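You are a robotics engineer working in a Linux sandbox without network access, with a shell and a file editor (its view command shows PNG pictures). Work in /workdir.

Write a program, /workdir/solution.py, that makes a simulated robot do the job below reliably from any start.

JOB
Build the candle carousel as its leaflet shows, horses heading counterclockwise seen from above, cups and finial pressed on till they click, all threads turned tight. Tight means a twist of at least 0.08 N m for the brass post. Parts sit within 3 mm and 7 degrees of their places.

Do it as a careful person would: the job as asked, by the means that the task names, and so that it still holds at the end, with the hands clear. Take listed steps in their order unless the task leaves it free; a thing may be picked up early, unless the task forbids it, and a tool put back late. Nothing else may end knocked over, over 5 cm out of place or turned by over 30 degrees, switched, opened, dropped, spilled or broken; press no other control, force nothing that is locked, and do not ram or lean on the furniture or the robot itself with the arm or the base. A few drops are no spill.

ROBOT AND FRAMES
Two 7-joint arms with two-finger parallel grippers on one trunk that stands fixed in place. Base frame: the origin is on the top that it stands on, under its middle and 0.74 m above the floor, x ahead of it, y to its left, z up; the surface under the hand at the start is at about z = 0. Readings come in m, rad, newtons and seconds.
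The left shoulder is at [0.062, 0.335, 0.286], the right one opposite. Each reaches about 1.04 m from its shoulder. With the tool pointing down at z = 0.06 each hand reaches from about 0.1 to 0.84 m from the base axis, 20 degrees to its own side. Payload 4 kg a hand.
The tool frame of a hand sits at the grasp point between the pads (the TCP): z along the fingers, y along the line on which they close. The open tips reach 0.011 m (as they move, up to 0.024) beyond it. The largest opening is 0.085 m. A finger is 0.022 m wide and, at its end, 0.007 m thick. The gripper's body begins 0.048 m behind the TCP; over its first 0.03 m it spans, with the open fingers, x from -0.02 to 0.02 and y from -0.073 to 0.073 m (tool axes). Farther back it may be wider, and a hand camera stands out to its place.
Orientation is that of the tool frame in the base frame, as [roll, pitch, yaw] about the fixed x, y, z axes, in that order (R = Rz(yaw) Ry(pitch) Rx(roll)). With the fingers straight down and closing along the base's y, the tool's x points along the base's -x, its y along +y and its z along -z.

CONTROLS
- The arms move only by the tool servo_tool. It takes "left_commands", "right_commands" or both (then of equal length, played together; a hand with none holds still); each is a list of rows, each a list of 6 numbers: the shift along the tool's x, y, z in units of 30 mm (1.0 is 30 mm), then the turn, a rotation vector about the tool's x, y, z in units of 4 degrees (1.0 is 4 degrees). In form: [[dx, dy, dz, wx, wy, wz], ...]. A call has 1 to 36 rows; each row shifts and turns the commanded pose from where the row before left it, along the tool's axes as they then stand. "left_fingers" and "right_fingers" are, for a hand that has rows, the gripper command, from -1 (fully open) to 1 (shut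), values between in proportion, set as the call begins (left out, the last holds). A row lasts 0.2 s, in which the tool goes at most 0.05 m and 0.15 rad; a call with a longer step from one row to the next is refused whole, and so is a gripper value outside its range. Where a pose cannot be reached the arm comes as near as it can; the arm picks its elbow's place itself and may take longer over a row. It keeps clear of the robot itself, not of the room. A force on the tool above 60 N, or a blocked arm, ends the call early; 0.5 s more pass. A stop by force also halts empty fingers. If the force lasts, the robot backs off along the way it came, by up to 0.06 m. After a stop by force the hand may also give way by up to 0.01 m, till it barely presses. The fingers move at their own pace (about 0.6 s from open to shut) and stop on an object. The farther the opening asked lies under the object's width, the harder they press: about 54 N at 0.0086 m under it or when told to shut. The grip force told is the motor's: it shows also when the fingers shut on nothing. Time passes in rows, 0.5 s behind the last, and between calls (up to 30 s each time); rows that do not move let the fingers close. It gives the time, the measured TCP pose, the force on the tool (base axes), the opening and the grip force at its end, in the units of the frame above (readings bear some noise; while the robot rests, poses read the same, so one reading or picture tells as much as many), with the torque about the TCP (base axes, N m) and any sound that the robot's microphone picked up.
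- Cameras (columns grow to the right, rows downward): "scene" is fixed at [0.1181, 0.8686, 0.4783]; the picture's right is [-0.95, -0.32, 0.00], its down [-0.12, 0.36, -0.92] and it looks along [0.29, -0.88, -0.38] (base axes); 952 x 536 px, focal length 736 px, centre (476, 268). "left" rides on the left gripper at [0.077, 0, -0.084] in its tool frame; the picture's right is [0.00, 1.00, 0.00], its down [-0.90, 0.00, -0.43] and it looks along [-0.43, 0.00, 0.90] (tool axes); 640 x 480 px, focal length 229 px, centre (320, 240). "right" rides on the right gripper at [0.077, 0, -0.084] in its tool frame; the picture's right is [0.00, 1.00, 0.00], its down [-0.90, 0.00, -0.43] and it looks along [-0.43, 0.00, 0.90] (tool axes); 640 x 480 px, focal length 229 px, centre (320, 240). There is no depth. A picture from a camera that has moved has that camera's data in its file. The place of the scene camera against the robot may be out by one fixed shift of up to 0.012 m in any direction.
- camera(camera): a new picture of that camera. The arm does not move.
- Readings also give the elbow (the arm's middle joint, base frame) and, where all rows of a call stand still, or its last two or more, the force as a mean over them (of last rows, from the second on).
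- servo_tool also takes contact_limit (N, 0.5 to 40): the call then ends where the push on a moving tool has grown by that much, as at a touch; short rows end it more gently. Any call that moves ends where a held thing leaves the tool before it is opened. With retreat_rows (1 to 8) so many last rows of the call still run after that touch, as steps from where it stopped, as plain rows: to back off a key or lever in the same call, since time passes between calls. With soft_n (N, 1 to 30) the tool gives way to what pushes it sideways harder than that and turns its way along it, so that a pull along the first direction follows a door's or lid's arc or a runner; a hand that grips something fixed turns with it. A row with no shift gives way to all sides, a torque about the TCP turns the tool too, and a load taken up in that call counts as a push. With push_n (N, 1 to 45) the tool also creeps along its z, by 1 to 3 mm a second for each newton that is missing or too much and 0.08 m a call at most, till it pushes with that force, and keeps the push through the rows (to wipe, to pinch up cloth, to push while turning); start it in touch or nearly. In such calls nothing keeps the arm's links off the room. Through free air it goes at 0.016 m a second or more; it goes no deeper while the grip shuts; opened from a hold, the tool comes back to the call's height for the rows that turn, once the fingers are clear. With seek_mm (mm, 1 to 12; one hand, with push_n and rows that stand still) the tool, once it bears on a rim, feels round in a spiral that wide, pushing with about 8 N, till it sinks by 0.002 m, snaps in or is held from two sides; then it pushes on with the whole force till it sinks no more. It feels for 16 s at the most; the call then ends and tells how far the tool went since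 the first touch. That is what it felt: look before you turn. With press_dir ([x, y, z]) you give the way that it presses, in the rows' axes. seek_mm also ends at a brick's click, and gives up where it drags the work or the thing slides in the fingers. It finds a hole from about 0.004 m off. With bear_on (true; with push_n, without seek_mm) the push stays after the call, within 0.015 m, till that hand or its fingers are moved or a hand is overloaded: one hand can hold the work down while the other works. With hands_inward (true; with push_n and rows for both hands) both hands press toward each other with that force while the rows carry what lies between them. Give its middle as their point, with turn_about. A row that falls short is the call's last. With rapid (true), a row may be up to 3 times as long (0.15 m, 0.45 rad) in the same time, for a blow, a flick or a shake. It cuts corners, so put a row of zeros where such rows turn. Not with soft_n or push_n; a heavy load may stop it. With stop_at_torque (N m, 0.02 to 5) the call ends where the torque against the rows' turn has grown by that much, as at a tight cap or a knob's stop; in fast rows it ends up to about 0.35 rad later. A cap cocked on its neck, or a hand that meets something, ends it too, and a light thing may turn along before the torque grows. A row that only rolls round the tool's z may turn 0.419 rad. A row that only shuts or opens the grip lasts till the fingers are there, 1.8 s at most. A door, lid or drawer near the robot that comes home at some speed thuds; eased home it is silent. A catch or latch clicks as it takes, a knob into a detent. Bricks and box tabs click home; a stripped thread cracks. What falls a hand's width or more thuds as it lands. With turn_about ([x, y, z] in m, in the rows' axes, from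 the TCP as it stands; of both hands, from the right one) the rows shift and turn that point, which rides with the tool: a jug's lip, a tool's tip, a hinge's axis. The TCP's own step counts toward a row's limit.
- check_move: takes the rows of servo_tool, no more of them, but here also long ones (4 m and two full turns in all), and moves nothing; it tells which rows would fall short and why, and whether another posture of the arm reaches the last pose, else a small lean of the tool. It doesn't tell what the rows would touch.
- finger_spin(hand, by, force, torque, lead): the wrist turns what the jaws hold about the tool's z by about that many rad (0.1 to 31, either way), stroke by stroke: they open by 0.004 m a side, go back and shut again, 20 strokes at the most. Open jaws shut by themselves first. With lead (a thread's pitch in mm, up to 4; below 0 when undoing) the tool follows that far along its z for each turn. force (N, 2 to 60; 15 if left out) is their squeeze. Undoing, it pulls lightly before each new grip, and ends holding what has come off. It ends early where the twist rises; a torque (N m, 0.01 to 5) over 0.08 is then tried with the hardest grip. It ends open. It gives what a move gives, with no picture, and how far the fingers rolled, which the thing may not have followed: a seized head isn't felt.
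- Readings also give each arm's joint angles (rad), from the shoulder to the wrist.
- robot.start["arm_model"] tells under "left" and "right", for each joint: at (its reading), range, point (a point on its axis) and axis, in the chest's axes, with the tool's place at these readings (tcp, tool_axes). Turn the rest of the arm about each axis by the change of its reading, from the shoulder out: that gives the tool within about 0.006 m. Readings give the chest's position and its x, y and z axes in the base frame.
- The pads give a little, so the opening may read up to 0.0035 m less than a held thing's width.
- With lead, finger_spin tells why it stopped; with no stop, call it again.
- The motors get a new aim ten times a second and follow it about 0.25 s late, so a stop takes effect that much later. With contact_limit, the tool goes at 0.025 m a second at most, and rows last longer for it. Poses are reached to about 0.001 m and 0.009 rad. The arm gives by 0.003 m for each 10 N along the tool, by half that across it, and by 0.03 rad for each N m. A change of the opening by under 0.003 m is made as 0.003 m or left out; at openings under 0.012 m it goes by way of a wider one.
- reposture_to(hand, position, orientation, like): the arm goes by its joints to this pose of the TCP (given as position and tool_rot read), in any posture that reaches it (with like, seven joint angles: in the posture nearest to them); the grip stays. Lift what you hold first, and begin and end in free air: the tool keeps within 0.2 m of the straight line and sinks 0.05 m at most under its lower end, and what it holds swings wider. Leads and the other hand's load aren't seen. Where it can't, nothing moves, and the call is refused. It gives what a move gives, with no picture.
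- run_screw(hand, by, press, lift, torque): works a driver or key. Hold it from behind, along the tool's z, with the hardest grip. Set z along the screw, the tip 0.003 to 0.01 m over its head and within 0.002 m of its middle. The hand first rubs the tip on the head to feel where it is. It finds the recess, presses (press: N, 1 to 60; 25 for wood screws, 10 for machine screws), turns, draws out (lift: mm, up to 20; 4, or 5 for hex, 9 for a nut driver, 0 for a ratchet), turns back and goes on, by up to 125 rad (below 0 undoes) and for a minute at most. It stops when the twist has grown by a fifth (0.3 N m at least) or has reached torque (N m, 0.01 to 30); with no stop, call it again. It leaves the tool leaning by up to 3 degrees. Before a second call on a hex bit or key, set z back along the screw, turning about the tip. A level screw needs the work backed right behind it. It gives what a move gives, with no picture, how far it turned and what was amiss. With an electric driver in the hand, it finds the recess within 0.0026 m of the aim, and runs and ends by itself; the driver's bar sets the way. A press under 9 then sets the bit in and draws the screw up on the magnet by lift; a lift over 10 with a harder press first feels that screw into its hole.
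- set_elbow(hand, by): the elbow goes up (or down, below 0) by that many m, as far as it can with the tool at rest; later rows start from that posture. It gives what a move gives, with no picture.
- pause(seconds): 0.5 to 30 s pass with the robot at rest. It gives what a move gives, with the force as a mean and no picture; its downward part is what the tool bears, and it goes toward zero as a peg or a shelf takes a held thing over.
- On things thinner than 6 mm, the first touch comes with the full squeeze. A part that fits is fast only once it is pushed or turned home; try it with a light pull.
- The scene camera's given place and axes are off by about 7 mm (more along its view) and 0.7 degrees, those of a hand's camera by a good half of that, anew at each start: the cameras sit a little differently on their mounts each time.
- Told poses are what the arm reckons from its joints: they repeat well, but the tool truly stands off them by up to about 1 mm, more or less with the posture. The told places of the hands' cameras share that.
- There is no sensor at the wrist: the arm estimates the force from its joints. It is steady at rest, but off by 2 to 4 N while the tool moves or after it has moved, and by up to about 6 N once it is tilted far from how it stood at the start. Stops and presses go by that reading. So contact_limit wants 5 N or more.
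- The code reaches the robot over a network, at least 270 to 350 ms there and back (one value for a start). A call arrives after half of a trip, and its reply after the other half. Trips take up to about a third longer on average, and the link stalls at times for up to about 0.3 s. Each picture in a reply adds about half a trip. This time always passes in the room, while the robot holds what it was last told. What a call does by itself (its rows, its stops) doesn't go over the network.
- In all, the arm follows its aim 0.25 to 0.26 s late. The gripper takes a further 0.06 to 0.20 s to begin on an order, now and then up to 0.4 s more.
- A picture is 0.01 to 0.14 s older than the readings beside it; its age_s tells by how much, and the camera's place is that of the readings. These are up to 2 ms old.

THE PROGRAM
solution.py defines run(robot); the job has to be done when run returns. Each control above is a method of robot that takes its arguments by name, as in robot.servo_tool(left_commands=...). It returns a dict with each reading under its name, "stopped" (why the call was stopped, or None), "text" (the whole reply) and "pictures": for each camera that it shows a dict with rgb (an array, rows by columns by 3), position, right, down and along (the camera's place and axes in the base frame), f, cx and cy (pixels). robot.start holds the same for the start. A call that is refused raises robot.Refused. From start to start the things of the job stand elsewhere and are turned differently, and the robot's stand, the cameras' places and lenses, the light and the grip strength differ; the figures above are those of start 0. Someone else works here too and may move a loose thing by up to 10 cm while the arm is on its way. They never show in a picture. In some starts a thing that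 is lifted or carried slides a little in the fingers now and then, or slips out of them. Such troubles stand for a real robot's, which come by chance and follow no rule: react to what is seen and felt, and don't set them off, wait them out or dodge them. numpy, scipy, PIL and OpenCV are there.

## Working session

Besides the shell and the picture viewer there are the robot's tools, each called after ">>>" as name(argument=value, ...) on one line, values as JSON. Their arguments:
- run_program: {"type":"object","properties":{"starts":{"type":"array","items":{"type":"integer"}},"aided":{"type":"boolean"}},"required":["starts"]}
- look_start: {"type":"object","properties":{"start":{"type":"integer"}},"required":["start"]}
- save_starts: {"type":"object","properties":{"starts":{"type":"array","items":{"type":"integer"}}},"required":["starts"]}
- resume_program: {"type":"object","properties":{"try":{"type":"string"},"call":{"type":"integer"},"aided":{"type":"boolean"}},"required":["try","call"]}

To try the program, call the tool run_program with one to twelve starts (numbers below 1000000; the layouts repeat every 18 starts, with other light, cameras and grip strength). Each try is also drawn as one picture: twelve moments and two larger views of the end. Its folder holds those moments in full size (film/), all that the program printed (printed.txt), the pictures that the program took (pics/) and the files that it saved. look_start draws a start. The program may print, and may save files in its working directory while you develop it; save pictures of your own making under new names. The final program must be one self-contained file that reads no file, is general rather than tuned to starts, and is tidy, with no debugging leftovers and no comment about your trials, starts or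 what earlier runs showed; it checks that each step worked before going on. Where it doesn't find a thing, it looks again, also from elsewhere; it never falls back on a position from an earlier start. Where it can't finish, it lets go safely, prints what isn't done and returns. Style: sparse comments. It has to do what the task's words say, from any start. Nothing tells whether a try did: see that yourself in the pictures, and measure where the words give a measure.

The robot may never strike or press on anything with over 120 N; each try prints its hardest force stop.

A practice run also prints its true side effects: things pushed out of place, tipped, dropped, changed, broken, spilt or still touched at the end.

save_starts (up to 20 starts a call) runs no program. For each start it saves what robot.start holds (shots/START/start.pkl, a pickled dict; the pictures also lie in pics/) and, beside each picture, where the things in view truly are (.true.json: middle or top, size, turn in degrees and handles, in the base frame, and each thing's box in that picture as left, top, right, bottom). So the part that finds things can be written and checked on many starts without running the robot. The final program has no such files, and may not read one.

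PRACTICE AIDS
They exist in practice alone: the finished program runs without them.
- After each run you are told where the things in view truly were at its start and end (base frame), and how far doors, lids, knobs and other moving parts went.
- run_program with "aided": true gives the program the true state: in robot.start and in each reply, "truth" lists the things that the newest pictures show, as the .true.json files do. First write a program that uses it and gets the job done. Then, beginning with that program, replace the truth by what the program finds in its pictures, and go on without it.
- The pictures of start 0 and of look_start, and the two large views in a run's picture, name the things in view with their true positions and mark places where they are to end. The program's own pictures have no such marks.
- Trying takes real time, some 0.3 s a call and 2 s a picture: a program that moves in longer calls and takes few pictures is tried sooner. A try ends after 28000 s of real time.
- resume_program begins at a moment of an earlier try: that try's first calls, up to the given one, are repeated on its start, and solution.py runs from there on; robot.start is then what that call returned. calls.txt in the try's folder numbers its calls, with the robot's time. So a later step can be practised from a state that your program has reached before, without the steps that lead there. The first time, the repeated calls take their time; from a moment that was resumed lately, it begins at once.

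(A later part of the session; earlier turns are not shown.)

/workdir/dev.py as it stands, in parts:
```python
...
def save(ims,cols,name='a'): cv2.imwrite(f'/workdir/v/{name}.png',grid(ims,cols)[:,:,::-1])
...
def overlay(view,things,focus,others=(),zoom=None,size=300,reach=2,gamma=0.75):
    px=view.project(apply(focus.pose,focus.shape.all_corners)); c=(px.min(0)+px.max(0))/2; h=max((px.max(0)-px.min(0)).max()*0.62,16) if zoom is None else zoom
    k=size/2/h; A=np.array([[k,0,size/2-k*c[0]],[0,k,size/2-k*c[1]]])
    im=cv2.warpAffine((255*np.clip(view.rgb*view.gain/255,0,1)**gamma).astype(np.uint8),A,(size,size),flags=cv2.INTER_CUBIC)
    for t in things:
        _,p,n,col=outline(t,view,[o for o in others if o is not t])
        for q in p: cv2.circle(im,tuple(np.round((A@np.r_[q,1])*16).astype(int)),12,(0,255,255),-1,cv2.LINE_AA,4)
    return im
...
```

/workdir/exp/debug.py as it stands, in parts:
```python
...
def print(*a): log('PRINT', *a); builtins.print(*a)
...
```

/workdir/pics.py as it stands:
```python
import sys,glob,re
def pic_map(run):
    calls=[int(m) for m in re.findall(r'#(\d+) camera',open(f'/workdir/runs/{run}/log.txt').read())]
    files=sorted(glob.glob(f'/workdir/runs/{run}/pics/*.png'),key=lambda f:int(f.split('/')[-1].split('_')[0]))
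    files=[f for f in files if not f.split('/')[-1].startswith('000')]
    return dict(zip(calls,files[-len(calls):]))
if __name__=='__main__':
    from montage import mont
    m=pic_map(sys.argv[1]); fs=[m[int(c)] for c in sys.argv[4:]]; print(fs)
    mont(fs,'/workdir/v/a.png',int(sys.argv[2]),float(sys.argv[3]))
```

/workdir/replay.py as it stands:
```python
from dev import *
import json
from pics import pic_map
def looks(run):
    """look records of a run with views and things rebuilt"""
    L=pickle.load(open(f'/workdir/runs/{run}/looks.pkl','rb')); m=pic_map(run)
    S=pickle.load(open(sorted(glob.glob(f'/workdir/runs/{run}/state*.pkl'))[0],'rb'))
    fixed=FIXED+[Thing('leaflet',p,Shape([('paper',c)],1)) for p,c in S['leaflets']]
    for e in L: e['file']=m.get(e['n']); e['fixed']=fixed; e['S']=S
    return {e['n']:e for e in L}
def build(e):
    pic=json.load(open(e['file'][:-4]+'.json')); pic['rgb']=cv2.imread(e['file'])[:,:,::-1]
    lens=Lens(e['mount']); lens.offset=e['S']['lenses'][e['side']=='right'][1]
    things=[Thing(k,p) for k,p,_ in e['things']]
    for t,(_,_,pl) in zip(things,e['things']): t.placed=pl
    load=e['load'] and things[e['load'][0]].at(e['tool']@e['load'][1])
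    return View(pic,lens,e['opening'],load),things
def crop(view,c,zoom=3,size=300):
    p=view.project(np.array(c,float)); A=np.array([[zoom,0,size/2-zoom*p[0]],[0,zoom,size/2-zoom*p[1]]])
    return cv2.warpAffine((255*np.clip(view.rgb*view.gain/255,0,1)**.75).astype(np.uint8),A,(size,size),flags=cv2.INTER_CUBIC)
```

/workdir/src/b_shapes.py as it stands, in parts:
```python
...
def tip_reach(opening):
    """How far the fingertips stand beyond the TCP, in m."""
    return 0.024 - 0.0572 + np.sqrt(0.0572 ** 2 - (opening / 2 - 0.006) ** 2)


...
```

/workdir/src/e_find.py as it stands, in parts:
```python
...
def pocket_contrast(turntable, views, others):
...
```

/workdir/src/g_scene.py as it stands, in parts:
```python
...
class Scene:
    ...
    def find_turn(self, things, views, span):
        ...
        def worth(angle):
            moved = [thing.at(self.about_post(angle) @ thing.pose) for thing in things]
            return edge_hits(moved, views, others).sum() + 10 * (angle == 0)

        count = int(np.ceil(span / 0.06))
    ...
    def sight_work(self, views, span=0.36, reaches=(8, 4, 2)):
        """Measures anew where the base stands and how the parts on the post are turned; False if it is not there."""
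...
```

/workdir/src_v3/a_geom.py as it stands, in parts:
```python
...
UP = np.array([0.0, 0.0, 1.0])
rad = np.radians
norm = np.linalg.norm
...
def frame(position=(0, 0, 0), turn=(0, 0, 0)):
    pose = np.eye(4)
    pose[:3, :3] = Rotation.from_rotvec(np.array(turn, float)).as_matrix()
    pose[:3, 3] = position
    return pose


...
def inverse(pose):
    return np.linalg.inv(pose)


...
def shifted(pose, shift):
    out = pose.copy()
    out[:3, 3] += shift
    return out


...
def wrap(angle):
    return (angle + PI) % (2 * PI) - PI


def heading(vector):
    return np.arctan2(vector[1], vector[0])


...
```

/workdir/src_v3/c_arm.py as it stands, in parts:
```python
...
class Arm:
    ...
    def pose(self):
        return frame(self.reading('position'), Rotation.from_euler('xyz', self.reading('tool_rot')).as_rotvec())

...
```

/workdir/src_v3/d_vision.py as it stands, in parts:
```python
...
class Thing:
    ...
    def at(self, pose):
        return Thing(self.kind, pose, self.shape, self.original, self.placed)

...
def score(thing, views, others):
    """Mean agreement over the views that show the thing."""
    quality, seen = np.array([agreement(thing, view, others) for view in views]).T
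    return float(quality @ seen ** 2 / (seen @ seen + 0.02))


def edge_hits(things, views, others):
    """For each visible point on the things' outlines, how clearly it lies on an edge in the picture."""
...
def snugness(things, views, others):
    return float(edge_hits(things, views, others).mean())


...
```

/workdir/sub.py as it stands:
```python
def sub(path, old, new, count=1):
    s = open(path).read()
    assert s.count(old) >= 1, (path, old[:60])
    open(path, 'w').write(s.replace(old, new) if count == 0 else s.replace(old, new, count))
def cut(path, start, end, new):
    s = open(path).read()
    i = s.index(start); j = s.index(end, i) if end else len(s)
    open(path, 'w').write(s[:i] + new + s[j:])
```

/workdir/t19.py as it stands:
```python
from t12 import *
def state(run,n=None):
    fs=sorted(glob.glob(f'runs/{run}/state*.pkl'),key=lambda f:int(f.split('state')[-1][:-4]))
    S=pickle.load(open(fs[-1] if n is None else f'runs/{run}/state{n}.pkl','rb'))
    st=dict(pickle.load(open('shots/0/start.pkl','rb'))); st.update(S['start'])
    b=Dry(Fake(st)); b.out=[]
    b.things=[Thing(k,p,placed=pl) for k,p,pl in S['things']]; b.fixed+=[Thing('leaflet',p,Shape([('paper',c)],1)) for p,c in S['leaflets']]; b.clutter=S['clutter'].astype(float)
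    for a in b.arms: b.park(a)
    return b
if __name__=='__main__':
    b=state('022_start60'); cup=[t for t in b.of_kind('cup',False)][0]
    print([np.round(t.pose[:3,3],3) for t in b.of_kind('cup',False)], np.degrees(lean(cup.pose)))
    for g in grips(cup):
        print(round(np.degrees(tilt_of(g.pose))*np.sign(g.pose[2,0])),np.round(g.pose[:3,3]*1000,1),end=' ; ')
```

```bash
cd /workdir; grep -n "#19[6-9] \|#2[0-4][0-9] \|^ base\|PRINT" runs/027_start18/log.txt | awk -F: '$1>250 && $1<345' | cut -c1-330 | head -70
```

```text
253:  #203 servo right=35 fingers=0.341 t620 [273.5 236.2 104. ] F [-0. -3.  0.] w27.6  
254:  #204 camera right
255:  #205 servo right=9 contact_limit=9 t623 [274.7 235.1  53.3] F [ 2. -4.  1.] w27.6  
257:  #206 servo right=2 t625 [274.9 236.   50.4] F [ 2. -2.  1.] w27.6  
258:  #207 servo right=3 fingers=0.92 t627 [274.8 235.9  50.1] F [ 2. -2.  1.] w11.9  
259:  #208 servo right=5 t628 [274.4 235.6 105.1] F [-0. -1. -0.] w11.9  
262:  #211 servo right=24 t636 [257.5  55.6 140.7] F [ 2.  1. -2.] w11.9  
263:  #212 servo right=23 t641 [287.9 -47.1 112.2] F [-0. -1.  1.] w11.9  
264:  #213 camera right
266: base True snug 0.82 [328.4 -32.1   0. ] yaw -1.6 lean 0.0 TRUTH [330. -34.  16.] z [0.0, 0.032] yaw -92.0 tilt 0 (mine [328.4 -32.1  16. ]) [328.5 -32.8  36. ] yaw 16.5 lean 0.0TRUTH [330. -34. 103.] z [0.036, 0.17] yaw -166.0 tilt 0 (mine [328.5 -32.8 103. ])
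267:  #214 servo right=10 t645 [294.9  -5.6 104.3] F [-1. -2. -0.] w11.9  
268:  #215 servo right=1 t646 [294.8  -4.5 104.6] F [-1. -2. -0.] w11.9  
270:  #216 servo right=11 contact_limit=6 t648 [294.8  -4.6  98. ] F [-1. -0.  1.] w11.9 stopped in row 7 (right hand): the force on the tool changed by as muc 
271:  #217 servo right=5 push_n=8 seek_mm=3 t666 [291.4  -3.6  97.9] F [ 3. -2.  5.] w11.9  {'the right tool went since the first touch': [-0.0035, 0.0005, 0.0]}
272:  #218 servo right=7 contact_limit=6 t668 [290.4  -3.2  98. ] F [ 1.  0. -2.] w11.9 stopped in row 3 (right hand): the force on the tool changed by as muc 
273:  #219 servo right=5 push_n=8 seek_mm=3 t685 [290.5  -6.2  98. ] F [4. 1. 5.] w11.9  {'the right tool went since the first touch': [0.0004, -0.0034, 0.0]}
274:  #220 servo right=7 contact_limit=6 t686 [290.   -6.2  98. ] F [ 3.  1. -1.] w11.9 stopped in row 3 (right hand): the force on the tool changed by as muc 
275:PRINT Trouble: the horse does not go in
276:  #221 servo right=3 fingers=0.92 t688 [289.2  -6.5  98. ] F [ 2.  1. -2.] w11.9  
277:  #222 servo right=3 t689 [289.4  -6.4 110.1] F [ 1. -1. -2.] w11.9  
278:  #223 servo right=9 t692 [287.6 -47.3 117. ] F [2. 0. 1.] w11.9  
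279:  #225 servo right=29 t699 [323.4  87.9 299.8] F [ 0. -3. -2.] w11.9  
280:  #226 camera right
281:  #228 servo right=23 t706 [208.  -38.  299.3] F [ 1. -2.  2.] w11.9  
282:  #229 camera right
283:  #231 servo right=31 t714 [ 334.  -151.7  299.8] F [ 0. -0.  1.] w11.9  
284:  #232 camera right
285:  #234 servo right=23 t721 [448.7 -25.6 299.9] F [-1. -5.  2.] w11.9  
286:  #235 camera right
287: base True snug 0.91 [328.9 -32.6   0. ] yaw -1.8 lean 0.0 TRUTH [330. -34.  16.] z [0.0, 0.032] yaw -92.0 tilt 0 (mine [328.9 -32.6  16. ]) [329.  -32.2  36. ] yaw -31.8 lean 0.0TRUTH [330. -33. 103.] z [0.036, 0.17] yaw -152.0 tilt 0 (mine [329.  -32.2 103. ])
291:  #238 servo right=28 t731 [367.7 -52.1 112.5] F [ 1. -1.  1.] w11.9  
292:  #239 camera right
294: base True snug 0.73 [329.2 -33.7   0. ] yaw -1.8 lean 0.0 TRUTH [330. -34.  16.] z [0.0, 0.032] yaw -92.0 tilt 0 (mine [329.2 -33.7  16. ]) [329.8 -33.1  36. ] yaw -30.4 lean 0.0TRUTH [330. -33. 103.] z [0.036, 0.17] yaw -152.0 tilt 0 (mine [329.8 -33.1 103. ])
295:  #240 servo right=2 t734 [368.5 -52.2 104.7] F [ 2. -3.  1.] w11.9  
297:  #241 servo right=11 contact_limit=6 t737 [369.1 -51.9  90.1] F [ 1. -1.  2.] w11.9 stopped in row 11 (right hand): the force on the tool changed by as mu 
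299:  #242 servo right=3 fingers=0.553 t739 [369.1 -51.9  90.1] F [ 1. -1.  1.] w19.6  
300:  #243 servo right=5 t740 [368.7 -52.6 145.6] F [ 2. -1. -2.] w19.6  
301:  #244 camera right
302: base True snug 0.78 [329.5 -33.4   0. ] yaw -1.8 lean 0.0 TRUTH [330. -34.  16.] z [0.0, 0.032] yaw -92.0 tilt 0 (mine [329.5 -33.4  16. ]) [329.4 -33.1  36. ] yaw -30.0 lean 0.0TRUTH [330. -33. 103.] z [0.036, 0.17] yaw -150.0 tilt 0 (mine [329.4 -33.1 103. ])
304:  #245 servo right=25 t748 [ 310.8 -578.9  356. ] F [ 1. -2. -1.] w19.6  
307:  #247 servo right=32 fingers=0.341 t756 [123.  120.9 105.6] F [-1. -0. -0.] w28.3  
308:  #248 camera right
309:  #249 servo right=9 contact_limit=9 t759 [126.6 121.6  54.3] F [ 1. -1.  0.] w28.3  
319: base True snug 0.78 [329.3 -32.9   0. ] yaw -2.0 lean 0.0 TRUTH [330. -34.  16.] z [0.0, 0.032] yaw -92.0 tilt 0 (mine [329.3 -32.9  16. ]) [329.3 -33.   36. ] yaw -30.3 lean 0.0TRUTH [330. -33. 103.] z [0.036, 0.17] yaw -150.0 tilt 0 (mine [329.3 -33.  103. ])
329: base True snug 0.85 [329.4 -32.6   0. ] yaw -1.7 lean 0.0 TRUTH [330. -33.  16.] z [0.0, 0.032] yaw -92.0 tilt 0 (mine [329.4 -32.6  16. ]) [328.8 -33.3  36. ] yaw -29.2 lean 0.0TRUTH [329. -34. 103.] z [0.036, 0.17] yaw -149.0 tilt 0 (mine [328.8 -33.3 103. ])
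```

```bash
cd /workdir; export OMP_NUM_THREADS=1 OPENBLAS_NUM_THREADS=1
cat > t27.py <<'EOF'
# turntable yaw: run the real sight_work on each look with the turntable placed and compare with the truth
from replay import *
from t19 import state
for run in sys.argv[1:]:
    L=looks(run); b=state(run); out=[]
    for n,e in L.items():
        kinds=[k for k,p,pl in e['things'] if pl]
        if 'turntable' not in kinds or kinds.count('horse')>2 or 'candle' in kinds or e['caller']!='deliver': continue
        T=[t for t in e['truth'] if t['name']=='carousel turntable']
        if not T or not e['file']: continue
        view,things=build(e); tt=[t for t in things if t.kind=='turntable'][0]
        b.things=things; b.arms[0].load=view.load; 
        err=lambda: np.degrees(wrap(3*(rad(T[0]['yaw'])-heading(tt.pose[:3,0])))/3)
        e0=err(); t0=time.time(); b.sight_work([view])
        out.append('%d H%d%s %.0f>%.1f'%(n,kinds.count('horse'),'L'*bool(view.load),e0,err()))
    print(run,' | '.join(out),flush=True)
EOF
python t27.py $(cd runs; ls -d 021* 022* 023* 027*) 2>&1 | tail -30
```

```text
021_start37 
Traceback (most recent call last):
  File "/workdir/t27.py", line 5, in <module>
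    L=looks(run); b=state(run); out=[]
  File "/workdir/replay.py", line 7, in looks
    S=pickle.load(open(sorted(glob.glob(f'/workdir/runs/{run}/state*.pkl'))[0],'rb'))
                       ~~~~~~~~~~~~~~~~~~~~~~~~~~~~~~~~~~~~~~~~~~~~~~~~~~~~^^^
IndexError: list index out of range
```

```bash
cd /workdir; export OMP_NUM_THREADS=1 OPENBLAS_NUM_THREADS=1
python t27.py $(cd runs; ls -d 023* 027*) 2>&1 | tail -30
```

```text
023_start38 188 H0 -0>0.4 | 263 H0L 0>-51.0 | 302 H0L 1>-1.0 | 309 H1 -2>-0.4 | 322 H1L -0>-0.2 | 327 H2 -0>0.0
023_start45 285 H0 -1>-0.7 | 298 H0L -1>-1.0 | 306 H1 -1>-0.6 | 369 H1L -1>-0.8 | 374 H2 -1>-0.7 | 427 H2L -0>-0.1
023_start60 269 H0 0>0.2 | 282 H0L 0>-1.1 | 289 H1 -0>0.3 | 301 H1L 0>0.4 | 309 H2 0>0.6 | 339 H2L 1>0.9
023_start61 347 H0 -0>0.7 | 361 H0L 1>-0.8 | 369 H1 -1>0.1 | 435 H1L 0>0.1 | 442 H2 2>0.2 | 469 H2L 0>0.1
023_start66 380 H0 0>1.0 | 502 H0L -0>0.6 | 508 H1 1>-0.0 | 538 H1L -0>-0.9 | 544 H2 -1>-1.0 | 572 H2L -1>-1.3
023_start67 
023_start68 258 H0 0>0.2 | 271 H0L 0>-0.4 | 276 H1 -0>-0.4 | 290 H1L -0>-1.8 | 297 H2 -1>-0.2
027_start18 200 H0 0>0.5 | 213 H0L 0>57.5 | 239 H0L -0>-1.6 | 244 H1 0>0.0 | 256 H1L 0>0.3 | 263 H2 1>0.2 | 277 H2L 0>-0.3
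027_start21 194 H0 -2>-0.3 | 208 H0L -0>-1.4 | 215 H1 2>0.2 | 229 H1L 0>-0.1 | 239 H2 -0>-0.5 | 254 H2L -0>-0.4
027_start28 194 H0 -0>0.1 | 208 H0L 0>0.1 | 213 H1 -1>0.1 | 226 H1L 0>-0.1 | 233 H2 -0>0.5 | 246 H2L 1>-0.2
027_start29 198 H0 0>-0.2 | 213 H0L -0>-0.0 | 220 H1 -1>0.1 | 265 H1L 0>0.2 | 271 H2 0>-0.1 | 326 H2L 1>0.5
027_start33 232 H0 -1>-0.3 | 245 H0L -0>0.3 | 254 H1 -1>-0.1 | 269 H1L -0>0.6 | 311 H1L 0>11.0 | 336 H1L -1>-0.6 | 343 H2 -3>-0.4 | 375 H1L -0>-0.3 | 381 H2 2>0.5
027_start34 194 H0 -0>0.0 | 207 H0L 0>-1.0 | 217 H1 -0>0.2 | 233 H1L 0>0.6 | 238 H2 -0>-0.2 | 252 H2L -0>-0.1
027_start35 239 H0 -0>0.2 | 252 H0L 0>2.1 | 259 H1 1>0.5 | 271 H1L 1>0.1 | 277 H2 0>0.0 | 289 H2L 0>0.7
```

```bash
cd /workdir; export OMP_NUM_THREADS=1 OPENBLAS_NUM_THREADS=1
python - <<'EOF'
from sub import *
sub('src/g_scene.py','''            return edge_hits(moved, views, others).sum() + 10 * (angle == 0)
''','''            pockets = sum(pocket_contrast(thing, views, others + [other for other in moved if other is not thing])
                          for thing in moved if thing.kind == 'turntable')
            return edge_hits(moved, views, others).sum() + 5 * pockets + 10 * (angle == 0)
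''')
EOF
python t27.py $(cd runs; ls -d 023* 027*) 2>&1 | tail -30; python pics.py 027_start18 2 1 213 311 >/dev/null; python - <<'EOF'
from replay import *
ims=[]
for run,n in (('027_start18',213),('023_start38',263),('027_start33',311),('027_start33',245)):
    e=looks(run)[n]; v,things=build(e); tt=[t for t in things if t.kind=='turntable'][0]
    ims.append(overlay(v,[tt],tt,[t for t in things if t.placed],size=480,zoom=130))
save(ims,2)
EOF
```

```text
023_start38 188 H0 -0>0.4 | 263 H0L 0>-0.1 | 302 H0L 1>-1.0 | 309 H1 -2>-0.4 | 322 H1L -0>-0.2 | 327 H2 -0>0.0
023_start45 285 H0 -1>-0.7 | 298 H0L -1>-1.0 | 306 H1 -1>-0.6 | 369 H1L -1>-0.8 | 374 H2 -1>-0.7 | 427 H2L -0>-0.1
023_start60 269 H0 0>0.2 | 282 H0L 0>-1.1 | 289 H1 -0>0.3 | 301 H1L 0>0.4 | 309 H2 0>0.6 | 339 H2L 1>0.9
023_start61 347 H0 -0>0.7 | 361 H0L 1>-0.8 | 369 H1 -1>0.1 | 435 H1L 0>0.1 | 442 H2 2>0.2 | 469 H2L 0>0.1
023_start66 380 H0 0>1.0 | 502 H0L -0>0.6 | 508 H1 1>-0.0 | 538 H1L -0>-0.9 | 544 H2 -1>-1.0 | 572 H2L -1>-1.3
023_start67 
023_start68 258 H0 0>0.2 | 271 H0L 0>-0.4 | 276 H1 -0>-0.4 | 290 H1L -0>-1.8 | 297 H2 -1>-0.2
027_start18 200 H0 0>0.5 | 213 H0L 0>-0.1 | 239 H0L -0>-1.6 | 244 H1 0>0.0 | 256 H1L 0>0.3 | 263 H2 1>0.2 | 277 H2L 0>-0.3
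027_start21 194 H0 -2>-0.3 | 208 H0L -0>-1.4 | 215 H1 2>0.2 | 229 H1L 0>-0.1 | 239 H2 -0>-0.5 | 254 H2L -0>-0.4
027_start28 194 H0 -0>0.1 | 208 H0L 0>0.1 | 213 H1 -1>0.1 | 226 H1L 0>-0.1 | 233 H2 -0>0.5 | 246 H2L 1>-0.2
027_start29 198 H0 0>-0.2 | 213 H0L -0>-0.0 | 220 H1 -1>0.1 | 265 H1L 0>0.2 | 271 H2 0>-0.1 | 326 H2L 1>0.5
027_start33 232 H0 -1>-0.3 | 245 H0L -0>0.3 | 254 H1 -1>-0.1 | 269 H1L -0>0.6 | 311 H1L 0>-0.6 | 336 H1L -1>-0.6 | 343 H2 -3>-7.2 | 375 H1L -0>-0.3 | 381 H2 2>0.5
027_start34 194 H0 -0>0.0 | 207 H0L 0>-1.0 | 217 H1 -0>0.2 | 233 H1L 0>0.6 | 238 H2 -0>-0.2 | 252 H2L -0>-0.1
027_start35 239 H0 -0>0.2 | 252 H0L 0>2.1 | 259 H1 1>0.5 | 271 H1L 1>0.1 | 277 H2 0>0.0 | 289 H2L 0>0.7Traceback (most recent call last):
  File "/workdir/pics.py", line 9, in <module>
    m=pic_map(sys.argv[1]); fs=[m[int(c)] for c in sys.argv[4:]]; print(fs)
                                ~^^^^^^^^
KeyError: 311
```

View /workdir/v/a.png

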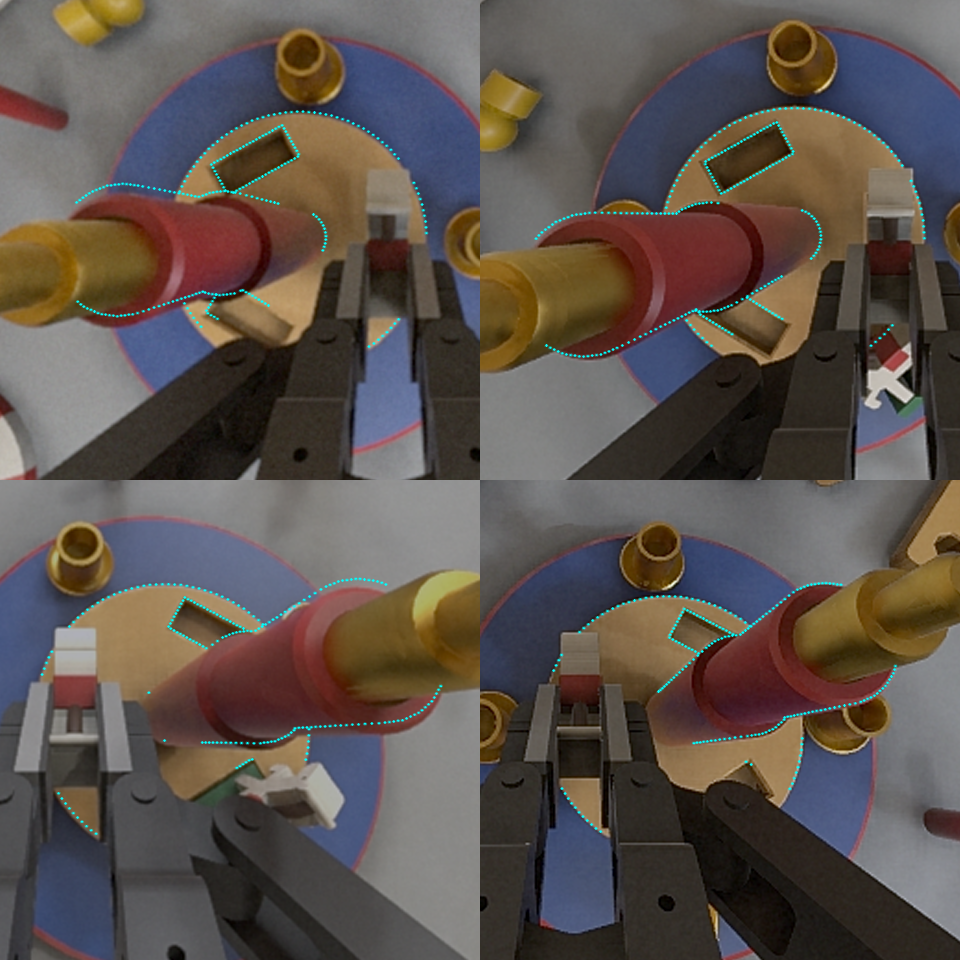

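```bash
cd /workdir; python stats.py 027_start33 | grep -n "hors" | cut -c1-1500; python t26.py 027 023 | cut -c1-160
```

```text
8: hors | r40/40 | hov0.81 0.64 0.04 | hand 2,-2,2 | B0.79 -0,-2 | SEEK | B0.85 -0,-2 | pl 0.82 1.00 
9: hors | l40/40 | hov0.79 0.63 0.40 | hand -1,-4,2 | *slid 5.2 | B0.88 1,-0 | SEEK | SEEK | !!the horse does not go in | B0.91 1,-0 
10: hors | SETDOWN 
11: hors | l40/40 | hov0.71 0.69 -0.07 | hand -1,-1,0 | B0.74 -1,0 | SEEK | SEEK | !!the horse does not go in | B0.90 0,-0 
12: hors | hand 1,1,2 | B0.78 1,0 | SEEK | B0.83 1,0 | !!the horse is not to be seen in its place | B0.80 0,-0 | *found horse [327.6  3.  47. ] yaw 63.2 lean 0.0 TRUTH [328.  1. 72.] z [0.038, 0.106] yaw -116.0 tilt 16 (mine [327.8  3.5 75.5]) | B0.82 0,-0 | *found horse [327.6  3.  47. ] yaw 63.2 lean 0.0 TRUTH [328.  1. 72.] z [0.038, 0.106] yaw -116.0 tilt 16 (mine [327.8  3.5 75.5]) 
13: hors | l40/40 | hov0.68 0.66 0.35 | hand 1,-0,-1 | B0.78 1,0 | B0.81 1,0 | pl 0.58 0.89 
14: hors | r60/60 | hov0.51 0.56 0.28 | !!the horse is not in the fingers | B0.84 -0,-2 
15: hors | r60/60 | hov0.49 0.49 0.32 | !!the horse is not in the fingers | B0.84 -0,-2 
16: hors | r60/60 | hov0.47 0.49 0.20 | !!the horse is not in the fingers | B0.84 -0,-2 | B0.76 -0,-1 | *found horse [331.7 10.5 47.6] yaw 65.6 lean 19.3 TRUTH [322.  5. 73.] z [0.039, 0.107] yaw -114.0 tilt 20 (mine [322.7  9.2 74.6]) | B0.85 -0,-2 | *found horse [331.9  7.5 48.7] yaw 65.8 lean 19.1 TRUTH [322.  5. 73.] z [0.039, 0.107] yaw -114.0 tilt 20 (mine [322.9  9.6 75.7]) 
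17: hors | *turn | *drag horse | B0.82 0,0 | *found horse [330.4  6.4 47.9] yaw 65.7 lean 17.7 TRUTH [322.  5. 73.] z [0.039, 0.107] yaw -114.0 tilt 20 (mine [322.1  8.2 75.1]) | B0.80 1,-0 | *found horse [329.  5.7 47.6] yaw 63.4 lean 15.0 TRUTH [322.  5. 73.] z [0.039, 0.107] yaw -114.0 tilt 20 (mine [322.  7.8 75.1]) 
18: hors | *turn | *drag horse | B0.82 0,-0 | *found horse [326.1 -1.6 47.7] yaw 62.0 lean 18.7 TRUTH [322.  5. 73.] z [0.039, 0.107] yaw -114.0 tilt 20 (mine [321.  6.3 74.6]) | B0.81 0,-0 | *found horse [334.2 20.5 54.9] yaw -106.7 lean 39.4 TRUTH [322.  5. 73.] z [0.039, 0.107] yaw -114.0 tilt 20 (mine [321.3  7.4 76.7]) 
19: hors | *turn | *drag horse | B0.83 0,-0 | *found horse [324.4 -4.2 48.7] yaw 60.7 lean 20.6 TRUTH [322.  5. 73.] z [0.039, 0.107] yaw -114.0 tilt 20 (mine [320.6  5.4 75.2]) | B0.81 0,-0 | *found horse [325.5  1.3 48.1] yaw -120.2 lean 14.6 TRUTH [322.  5. 73.] z [0.039, 0.107] yaw -114.0 tilt 20 (mine [318.2  2.5 75.7]) 
20: hors | *turn | *drag horse | B0.82 0,-0 | *gone horse True [334.3 12.8 40. ] yaw -133.4 lean 0.0 | *found horse PLACED [353.6 -52.1 40. ] yaw -13.4 lean 0.0 TRUTH [354. -52. 69.] z [0.04, 0.098] yaw -15.0 tilt 0 (mine [354.1 -52.2 68.5]) | *found horse [336.2 14.8 54.6] yaw -133.5 lean 39.9 TRUTH [321.  7. 75.] z [0.038, 0.113] yaw -133.0 tilt 39 (mine [319.4  6.6 76.1]) | B0.81 0,-0 | *found horse PLACED [353.6 -52.1 40. ] yaw -13.4 lean 0.0 TRUTH [354. -52. 69.] z [0.04, 0.098] yaw -15.0 tilt 0 (mine [354.1 -52.2 68.5]) | B0.79 0,-0 | *found horse [336.2 14.6 54.6] yaw -133.6 lean 39.9 TRUTH [321.  7. 75.] z [0.038, 0.113] yaw -133.0 tilt 39 (mine [319.4  6.4 76.1]) 
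21: hors | *turn | *drag horse | B0.82 0,-0 | *found horse [333.4 12.5 47. ] yaw 47.2 lean 0.0 TRUTH [334. 12. 72.] z [0.038, 0.106] yaw -134.0 tilt 16 (mine [333.7 12.9 75.5]) | B0.81 0,-0 | *found horse [333.4 12.5 47. ] yaw 47.2 lean 0.0 TRUTH [334. 12. 72.] z [0.038, 0.106] yaw -134.0 tilt 16 (mine [333.7 12.9 75.5]) 
22: hors | r60/60 | hov0.48 0.48 0.29 | !!the horse is not in the fingers | B0.85 -0,-2 
23: hors | r60/60 | hov0.50 0.53 0.28 | !!the horse is not in the fingers | B0.84 -0,-2 
24: hors | r60/60 | hov0.48 0.49 0.17 | !!the horse is not in the fingers | !!Not done: horse, candle, canopy, fan, fi
023 38 30 0.5 hand -0.4, 0.1 tl 0 ctr  0.8, 0.5 yaw -51.0 TOT 33.4, 0.0 FAIL (-3.4,-0.6) (-1.0,-3.4)
023 38 30 0.5 hand -0.1,-0.0 tl 1 ctr  0.2, 0.1 yaw -1.0 TOT  0.1,-0.0 z40.1 (-2.2,-0.7)
023 38 30 -0.5 hand -0.8,-0.7 tl 0 ctr -0.3,-0.8 yaw -0.2 TOT -0.1,-0.3 z40.3 
023 45 30 0.5 hand  1.4,-0.1 tl 0 ctr  1.4, 0.6 yaw -1.0 TOT  0.4,-0.3 z40.0 
023 45 30 -0.5 hand -1.8, 0.6 tl 1 ctr -0.6, 0.7 yaw -0.8 TOT -0.6,-0.4 z40.1 
023 45 30 -0.5 hand -2.3, 1.0 tl 0 ctr  0.5, 0.2 yaw -0.1 TOT -3.0, 0.8 z39.9 (-0.9, 0.1)
023 60 30 0.5 hand  0.1, 0.2 tl 0 ctr  1.3,-0.2 yaw -1.1 TOT -0.0, 0.0 z40.0 
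023 60 30 -0.5 hand -2.3,-0.3 tl 0 ctr -0.4,-1.0 yaw  0.4 TOT -2.5, 1.1 z40.1 
023 60 30 0.5 hand -0.9, 0.4 tl 1 ctr  0.3, 0.6 yaw  0.9 TOT -1.5,-0.4 z40.8 
023 61 30 0.5 hand  0.2,-0.8 tl 1 ctr  1.5, 0.8 yaw -0.8 TOT -1.2,-1.0 z40.2 
023 61 30 0.5 hand  1.0, 0.6 tl 1 ctr  1.0, 1.2 yaw  0.1 TOT  0.3,-0.5 z39.9 (-0.9, 0.9)
023 61 30 -0.5 hand -1.1, 0.4 tl 1 ctr  0.5,-1.5 yaw  0.1 TOT -1.5, 1.7 z40.0 ( 1.3,-0.0)
023 66 30 -0.5 hand -0.6,-0.4 tl 1 ctr -0.4,-0.9 yaw  0.6 TOT -0.4, 0.9 z40.0 
023 66 40 0.6 hand -2.0,-0.5 tl 1 ctr -0.5,-1.0 yaw -0.9 TOT -0.4, 0.7 z40.6 
023 66 30 -0.5 hand -0.9, 0.2 tl 1 ctr -0.4, 0.4 yaw -1.3 TOT  0.2, 0.2 z40.5 
023 68 30 0.5 hand  0.7, 0.1 tl 0 ctr  0.8,-0.6 yaw -0.4 TOT  0.7, 0.7 z39.9 
023 68 30 0.5 hand  0.8,-0.8 tl 0 ctr  1.0, 1.4 yaw -1.8 TOT  0.5,-2.4 z40.5 (-1.3, 0.0)
027 18 30 0.5 hand -0.1,-0.2 tl 1 ctr  0.8, 1.7 yaw 57.5 TOT -40.6,-2.0 FAIL ( 0.3,-3.5) ( 3.2, 1.2)
027 18 30 0.5 hand -0.4, 0.2 tl 0 ctr  0.1,-0.2 yaw -1.6 TOT  0.7, 0.6 z40.0 
027 18 30 -0.5 hand -1.0, 0.3 tl 0 ctr -0.6, 0.3 yaw  0.3 TOT -1.0,-0.0 z40.1 ( 3.1, 0.2)
027 18 40 0.6 hand -0.2,-0.3 tl 1 ctr -0.5,-0.7 yaw -0.3 TOT  0.3, 0.9 z40.1 
027 21 30 0.5 hand -0.5,-0.4 tl 0 ctr  0.2, 0.1 yaw -1.4 TOT  0.4,-0.3 z40.4 ( 1.3, 0.9)
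027 21 40 0.6 hand -0.1,-0.2 tl 0 ctr -0.5, 1.5 yaw -0.1 TOT  0.5,-1.7 z39.6 (-0.8, 0.9)
027 21 30 0.5 hand  0.6,-0.4 tl 0 ctr  0.9, 0.2 yaw -0.4 TOT -0.6,-0.5 z39.8 
027 28 30 0.5 hand -0.5,-0.3 tl 1 ctr  0.9, 0.5 yaw  0.1 TOT -1.4,-1.0 z40.6 
027 28 30 -0.5 hand  0.2, 0.4 tl 0 ctr -0.4,-0.7 yaw -0.1 TOT  0.9, 1.2 z40.0 (-0.3,-0.6)
027 28 40 0.6 hand -1.6, 0.1 tl 1 ctr -0.3,-0.3 yaw -0.2 TOT -1.3, 0.7 z40.1 
027 29 30 0.5 hand  0.0,-0.6 tl 1 ctr  1.4,-1.1 yaw  0.0 TOT -1.9, 0.6 z41.1 (-0.8,-0.4)
027 29 50 -0.8 hand -1.9, 0.4 tl 1 ctr -0.1,-0.4 yaw  0.2 TOT -2.1, 1.0 z39.4 
027 29 30 -0.5 hand -0.6,-0.3 tl 4 ctr -1.8,-0.0 yaw  0.5 TOT  0.4,-0.1 z42.7 
027 33 40 0.6 hand -2.5,-0.1 tl 0 ctr -1.1, 1.1 yaw  0.3 TOT -1.6,-1.7 z39.3 ( 0.4, 1.1)
027 33 40 -0.6 hand  4.0, 1.1 tl 9 ctr  0.8, 1.3 yaw  0.6 TOT  3.2,-0.4 FAIL ( 0.5,-1.5) (-0.8,-0.5)
027 33 40 0.6 hand -0.9,-0.7 tl 0 ctr -0.6,-0.3 yaw 11.0 TOT -8.3,-0.3 FAIL ( 0.3,-0.6) (-0.3, 2.0)
027 33 40 0.6 hand -1.4, 0.4 tl 10 ctr -1.1, 0.6 yaw -0.6 TOT  0.1,-0.7 z40.4 ( 0.0,-0.3)
027 33 39 -0.6 hand  0.7,-0.2 tl 2 ctr  0.8,-0.2 yaw -0.3 TOT  0.5, 0.3 z41.4 
027 34 30 0.5 hand  0.0,-0.6 tl 0 ctr -0.0, 1.2 yaw -1.0 TOT -0.4,-2.1 z40.2 (-0.5,-0.5)
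027 34 40 0.6 hand -2.4,-0.1 tl 0 ctr -1.1,-0.2 yaw  0.6 TOT -1.2, 0.3 z40.1 
027 34 30 0.5 hand  0.3,-0.7 tl 0 ctr  1.1, 0.3 yaw -0.1 TOT -0.4,-1.0 z39.9 
027 35 30 -0.5 hand -0.8, 0.3 tl 0 ctr -1.4,-0.8 yaw  2.1 TOT -0.5, 0.6 z39.9 
027 35 30 -0.5 hand -0.9, 1.3 tl 1 ctr -0.4, 0.6 yaw  0.1 TOT -0.5, 0.3 z41.7 
027 35 40 -0.6 hand  2.1, 0.2 tl 4 ctr  1.1,-0.8 yaw  0.7 TOT  0.5, 0.4 z42.5 (-0.9, 1.7)
```

```bash
cd /workdir; export OMP_NUM_THREADS=1 OPENBLAS_NUM_THREADS=1; cp -r src src_v4; cat t12.py; cat > t28.py <<'EOF'
# horse in the hand: can its pitch be seen?
from replay import *
for run in sys.argv[1:]:
    L=looks(run)
    for n,e in L.items():
        if not e['load'] or e['caller']!='deliver' or not e['file'] or e['things'][e['load'][0]][0]!='horse': continue
        view,things=build(e); h=view.load
        T=min([t for t in e['truth'] if t['name']=='carousel horse'],key=lambda t:norm(t['centre']-h.middle))
        others=e['fixed']+[t for t in things if t is not h.original]
        pinch=e['tool']@frame((0,0,tip_reach(.012)-.009))
        res={}
        for p in range(-18,19,3):
            for d in (-2,0,2,4,6):
              for x in (-1.5,0,1.5):
                t=h.at(shifted(pinch@frame(turn=(0,rad(p),0))@inverse(pinch)@h.pose,-UP*d/1000+h.pose[:3,0]*x/1000))
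                res[p,d,x]=snugness([t],[view],others)+score(t,[view],others)
        best=max(res,key=res.get); lev=max([k for k in res if abs(k[0])<=3],key=res.get)
        print(run[:3],run[9:],n,'cam %.1f'%e['tool'][2,0],'true tilt',T['tilt'],np.round((T['centre']-h.middle)@h.pose[:3,:3]*1000),'best',best,'%.2f'%res[best],'level',lev,'%.2f'%res[lev],'gain %.2f'%(res[best]-res[lev]),flush=True)
EOF
python t28.py $(cd runs; ls -d 027*) > v/t28a.txt 2>&1 & python t28.py $(cd runs; ls -d 023*) > v/t28b.txt 2>&1; wait; cat v/t28a.txt v/t28b.txt
```

```text
from dev import *
class Fake:
    Refused=KeyError
    def __init__(s,st): s.start=st
    def check_move(s,**k):
        rows=list(k.values())[0]; assert len(rows)<=36
        return {'text':'ok'}
def tl(p): return '%d'%round(np.degrees(tilt_of(p))*np.sign(p[2,0]+1e-6))
def put(a,pose,joints):
    a.readings[a.side+'_position']=pose[:3,3]; a.readings[a.side+'_tool_rot']=Rotation.from_matrix(pose[:3,:3]).as_euler('xyz'); a.readings[a.side+'_joint angles']=joints
class Dry(Builder):
    def search(s,*a): pass
    def park(s,a): put(a,a.home,a.posture(a.home)[0][0]); a.readings[a.side+'_width']=0.04
    def fetch(s,p):
        a=s.arm=p.arm; load=p.part.at(inverse(p.pick)@p.part.pose)
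        legs=rehearse(a,s.room_for(p.part,a),fetching(p)); poses=sum(legs,[])
        put(a,poses[-1],a.follow(a.joints,poses)[-1]); a.load,a.width=load,p.width
        s.out.append(f'{p.part.kind[:3]} {a.side[0]}{tl(p.pick)}'+'W'*(p.width>.04)+'S'*int(norm(p.hover[:2])>.01))
    def deliver(s,seat,place):
        t=s.arm.load.original; t.pose=place@s.arm.load.pose; t.placed=True; s.arm.load=None; s.out[-1]+='>'+tl(place)
    def set_down(s,stops):
        f=onward(s.arm,stops,s.room_for(None,s.arm),0)
        if not f: s.arm.load=None; raise Trouble('no set down')
        t=s.arm.load.original; t.pose=f[1]@s.arm.load.pose; s.arm.load=None; s.out[-1]+=f' STAGE{np.round(t.pose[:2,3],2)}{tl(f[1])}'
def dry(s):
    b=Dry(Fake(pickle.load(open(f'shots/{s}/start.pkl','rb')))); b.out=[]
    for a in b.arms: b.park(a)
    for k,p,w in pickle.load(open(f'/workdir/found/found{s}.pkl','rb')):
        if k=='leaflet': b.fixed.append(Thing(k,p,Shape([('paper',slab([(-3,0),(200,0),(153,270)],w*1000))])))
        else: b.things.append(Thing(k,p))
    C=np.load(f'/workdir/found/clutter{s}.npy')
    if s==15: b.things.append(Thing('horse',upright((.068,.146,0),rad([t['yaw'] for t in TRUTH[15] if t['centre'][:2]==[.068,.146]][0])))); C=C[norm(C[:,:2]-(.068,.146),axis=1)>.06]
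    b.clutter=C
    return b
def play(b):
    for n in range(30):
        if not b.to_do(): break
        kind=b.to_do()[0]; t0=time.time()
        try: b.mount(kind)
        except Trouble as e:
            part=b.of_kind(kind,False)[0]; b.out.append(f'**{e} {np.round(part.pose[:2,3],2)}'); part.pose=b.free_seats(kind)[0]; part.placed=True
        if time.time()-t0>8: b.out[-1]+='(%.0fs)'%(time.time()-t0)
        b.park(b.arm)
if __name__=='__main__':
  for s in map(int,sys.argv[1:]):
    b=dry(s); t0=time.time(); play(b)
    print(s,'t%.0f'%(time.time()-t0),'|'.join(b.out),flush=True)
027 18 213 cam 0.5 true tilt 1 [-0. -0.  0.] best (-3, 0, -1.5) 1.36 level (-3, 0, -1.5) 1.36 gain 0.00
027 18 239 cam 0.5 true tilt 0 [-0.  0.  1.] best (-6, 0, 0) 1.30 level (0, 0, 0) 1.30 gain 0.00
027 18 256 cam -0.5 true tilt 0 [-1.  0. -0.] best (9, -2, 1.5) 0.74 level (0, -2, -1.5) 0.74 gain 0.00
027 18 277 cam 0.6 true tilt 1 [-0. -0. -0.] best (12, 6, 0) 1.45 level (3, 4, 0) 1.41 gain 0.04
027 21 208 cam 0.5 true tilt 0 [-0. -0.  0.] best (-12, 2, 0) 1.41 level (-3, -2, 0) 1.38 gain 0.04
027 21 229 cam 0.6 true tilt 0 [-0. -0.  1.] best (6, 6, 0) 1.27 level (3, 4, 0) 1.26 gain 0.02
027 21 254 cam 0.5 true tilt 0 [ 1. -0.  1.] best (-9, 2, 1.5) 1.25 level (-3, 0, 1.5) 1.19 gain 0.07
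027 28 208 cam 0.5 true tilt 1 [-0. -0.  1.] best (-9, 2, -1.5) 1.39 level (0, 2, -1.5) 1.36 gain 0.03
027 28 226 cam -0.5 true tilt 0 [ 0.  0. -0.] best (3, -2, 1.5) 1.05 level (3, -2, 1.5) 1.05 gain 0.00
027 28 246 cam 0.6 true tilt 1 [-2.  0.  1.] best (0, 2, -1.5) 1.46 level (0, 2, -1.5) 1.46 gain 0.00
027 29 213 cam 0.5 true tilt 1 [-0. -1. -1.] best (-3, -2, 0) 1.16 level (-3, -2, 0) 1.16 gain 0.00
027 29 265 cam -0.8 true tilt 1 [-2.  0.  1.] best (9, -2, -1.5) 1.06 level (0, 0, 1.5) 0.99 gain 0.07
027 29 326 cam -0.5 true tilt 4 [-1. -0. -1.] best (0, -2, -1.5) 1.26 level (0, -2, -1.5) 1.26 gain 0.00
027 33 245 cam 0.6 true tilt 0 [-2. -0.  2.] best (9, 4, -1.5) 1.38 level (3, 0, -1.5) 1.30 gain 0.07
027 33 269 cam -0.6 true tilt 9 [ 4.  0. -3.] best (-3, 6, 0) 0.73 level (-3, 6, 0) 0.73 gain 0.00
027 33 311 cam 0.6 true tilt 0 [-1. -0.  0.] best (6, -2, 0) 1.41 level (3, -2, 0) 1.35 gain 0.05
027 33 336 cam 0.6 true tilt 10 [-1.  0.  2.] best (18, 6, 1.5) 1.35 level (-3, 0, 1.5) 1.15 gain 0.19
027 33 375 cam -0.6 true tilt 2 [ 1. -0. -1.] best (3, 0, -1.5) 0.94 level (3, 0, -1.5) 0.94 gain 0.00
027 34 207 cam 0.5 true tilt 0 [ 0. -1.  1.] best (-9, 0, 0) 1.35 level (-3, 0, 0) 1.26 gain 0.09
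027 34 233 cam 0.6 true tilt 0 [-2. -0.  0.] best (-3, 0, -1.5) 1.25 level (-3, 0, -1.5) 1.25 gain 0.00
027 34 252 cam 0.5 true tilt 0 [ 0. -1.  1.] best (-6, 0, 0) 1.41 level (3, 0, 0) 1.33 gain 0.08
027 35 252 cam -0.5 true tilt 0 [-1.  0.  0.] best (3, -2, 1.5) 1.06 level (3, -2, 1.5) 1.06 gain 0.00
027 35 271 cam -0.5 true tilt 1 [-1.  1.  1.] best (3, -2, 0) 1.06 level (3, -2, 0) 1.06 gain 0.00
027 35 289 cam -0.6 true tilt 4 [ 2.  0. -2.] best (9, 0, 0) 1.14 level (3, 0, 1.5) 1.13 gain 0.01
023 38 263 cam 0.5 true tilt 0 [-0. -0.  0.] best (-6, -2, 0) 1.15 level (-3, -2, 0) 1.14 gain 0.01
023 38 302 cam 0.5 true tilt 1 [-0.  0.  1.] best (3, -2, 0) 1.40 level (3, -2, 0) 1.40 gain 0.00
023 38 322 cam -0.5 true tilt 0 [-1. -1. -0.] best (3, -2, 0) 0.94 level (3, -2, 0) 0.94 gain 0.00
023 45 298 cam 0.5 true tilt 0 [ 1. -0. -0.] best (-9, 0, 0) 1.28 level (-3, 0, 0) 1.26 gain 0.02
023 45 369 cam -0.5 true tilt 1 [-2.  1.  0.] best (3, 0, 1.5) 0.83 level (3, 0, 1.5) 0.83 gain 0.00
023 45 427 cam -0.5 true tilt 0 [-2.  1.  0.] best (0, 0, -1.5) 0.99 level (0, 0, -1.5) 0.99 gain 0.00
023 60 282 cam 0.5 true tilt 0 [0. 0. 1.] best (3, -2, 0) 1.24 level (3, -2, 0) 1.24 gain 0.00
023 60 301 cam -0.5 true tilt 0 [-2. -0.  1.] best (3, -2, -1.5) 0.99 level (3, -2, -1.5) 0.99 gain 0.00
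023 60 339 cam 0.5 true tilt 1 [-1.  0.  0.] best (-12, 2, 0) 1.23 level (-3, 6, 0) 1.12 gain 0.11
023 61 361 cam 0.5 true tilt 1 [ 0. -1.  1.] best (-12, 2, 0) 1.25 level (-3, 2, -1.5) 1.07 gain 0.18
023 61 435 cam 0.5 true tilt 1 [1. 1. 0.] best (9, -2, 0) 1.20 level (3, -2, 0) 1.18 gain 0.03
023 61 469 cam -0.5 true tilt 1 [-1.  0. -0.] best (3, -2, -1.5) 0.95 level (3, -2, -1.5) 0.95 gain 0.00
023 66 502 cam -0.5 true tilt 1 [-1. -0.  0.] best (6, -2, 0) 0.94 level (0, -2, -1.5) 0.92 gain 0.02
023 66 538 cam 0.6 true tilt 1 [-2. -0.  0.] best (9, 6, -1.5) 1.26 level (0, -2, 0) 1.19 gain 0.07
023 66 572 cam -0.5 true tilt 1 [-1.  0.  0.] best (3, -2, 0) 1.13 level (3, -2, 0) 1.13 gain 0.00
023 68 271 cam 0.5 true tilt 0 [1. 0. 1.] best (12, -2, 1.5) 1.22 level (0, 0, 0) 1.16 gain 0.06
023 68 290 cam 0.5 true tilt 0 [ 1. -1.  0.] best (-3, 2, 0) 1.31 level (-3, 2, 0) 1.31 gain 0.00
```

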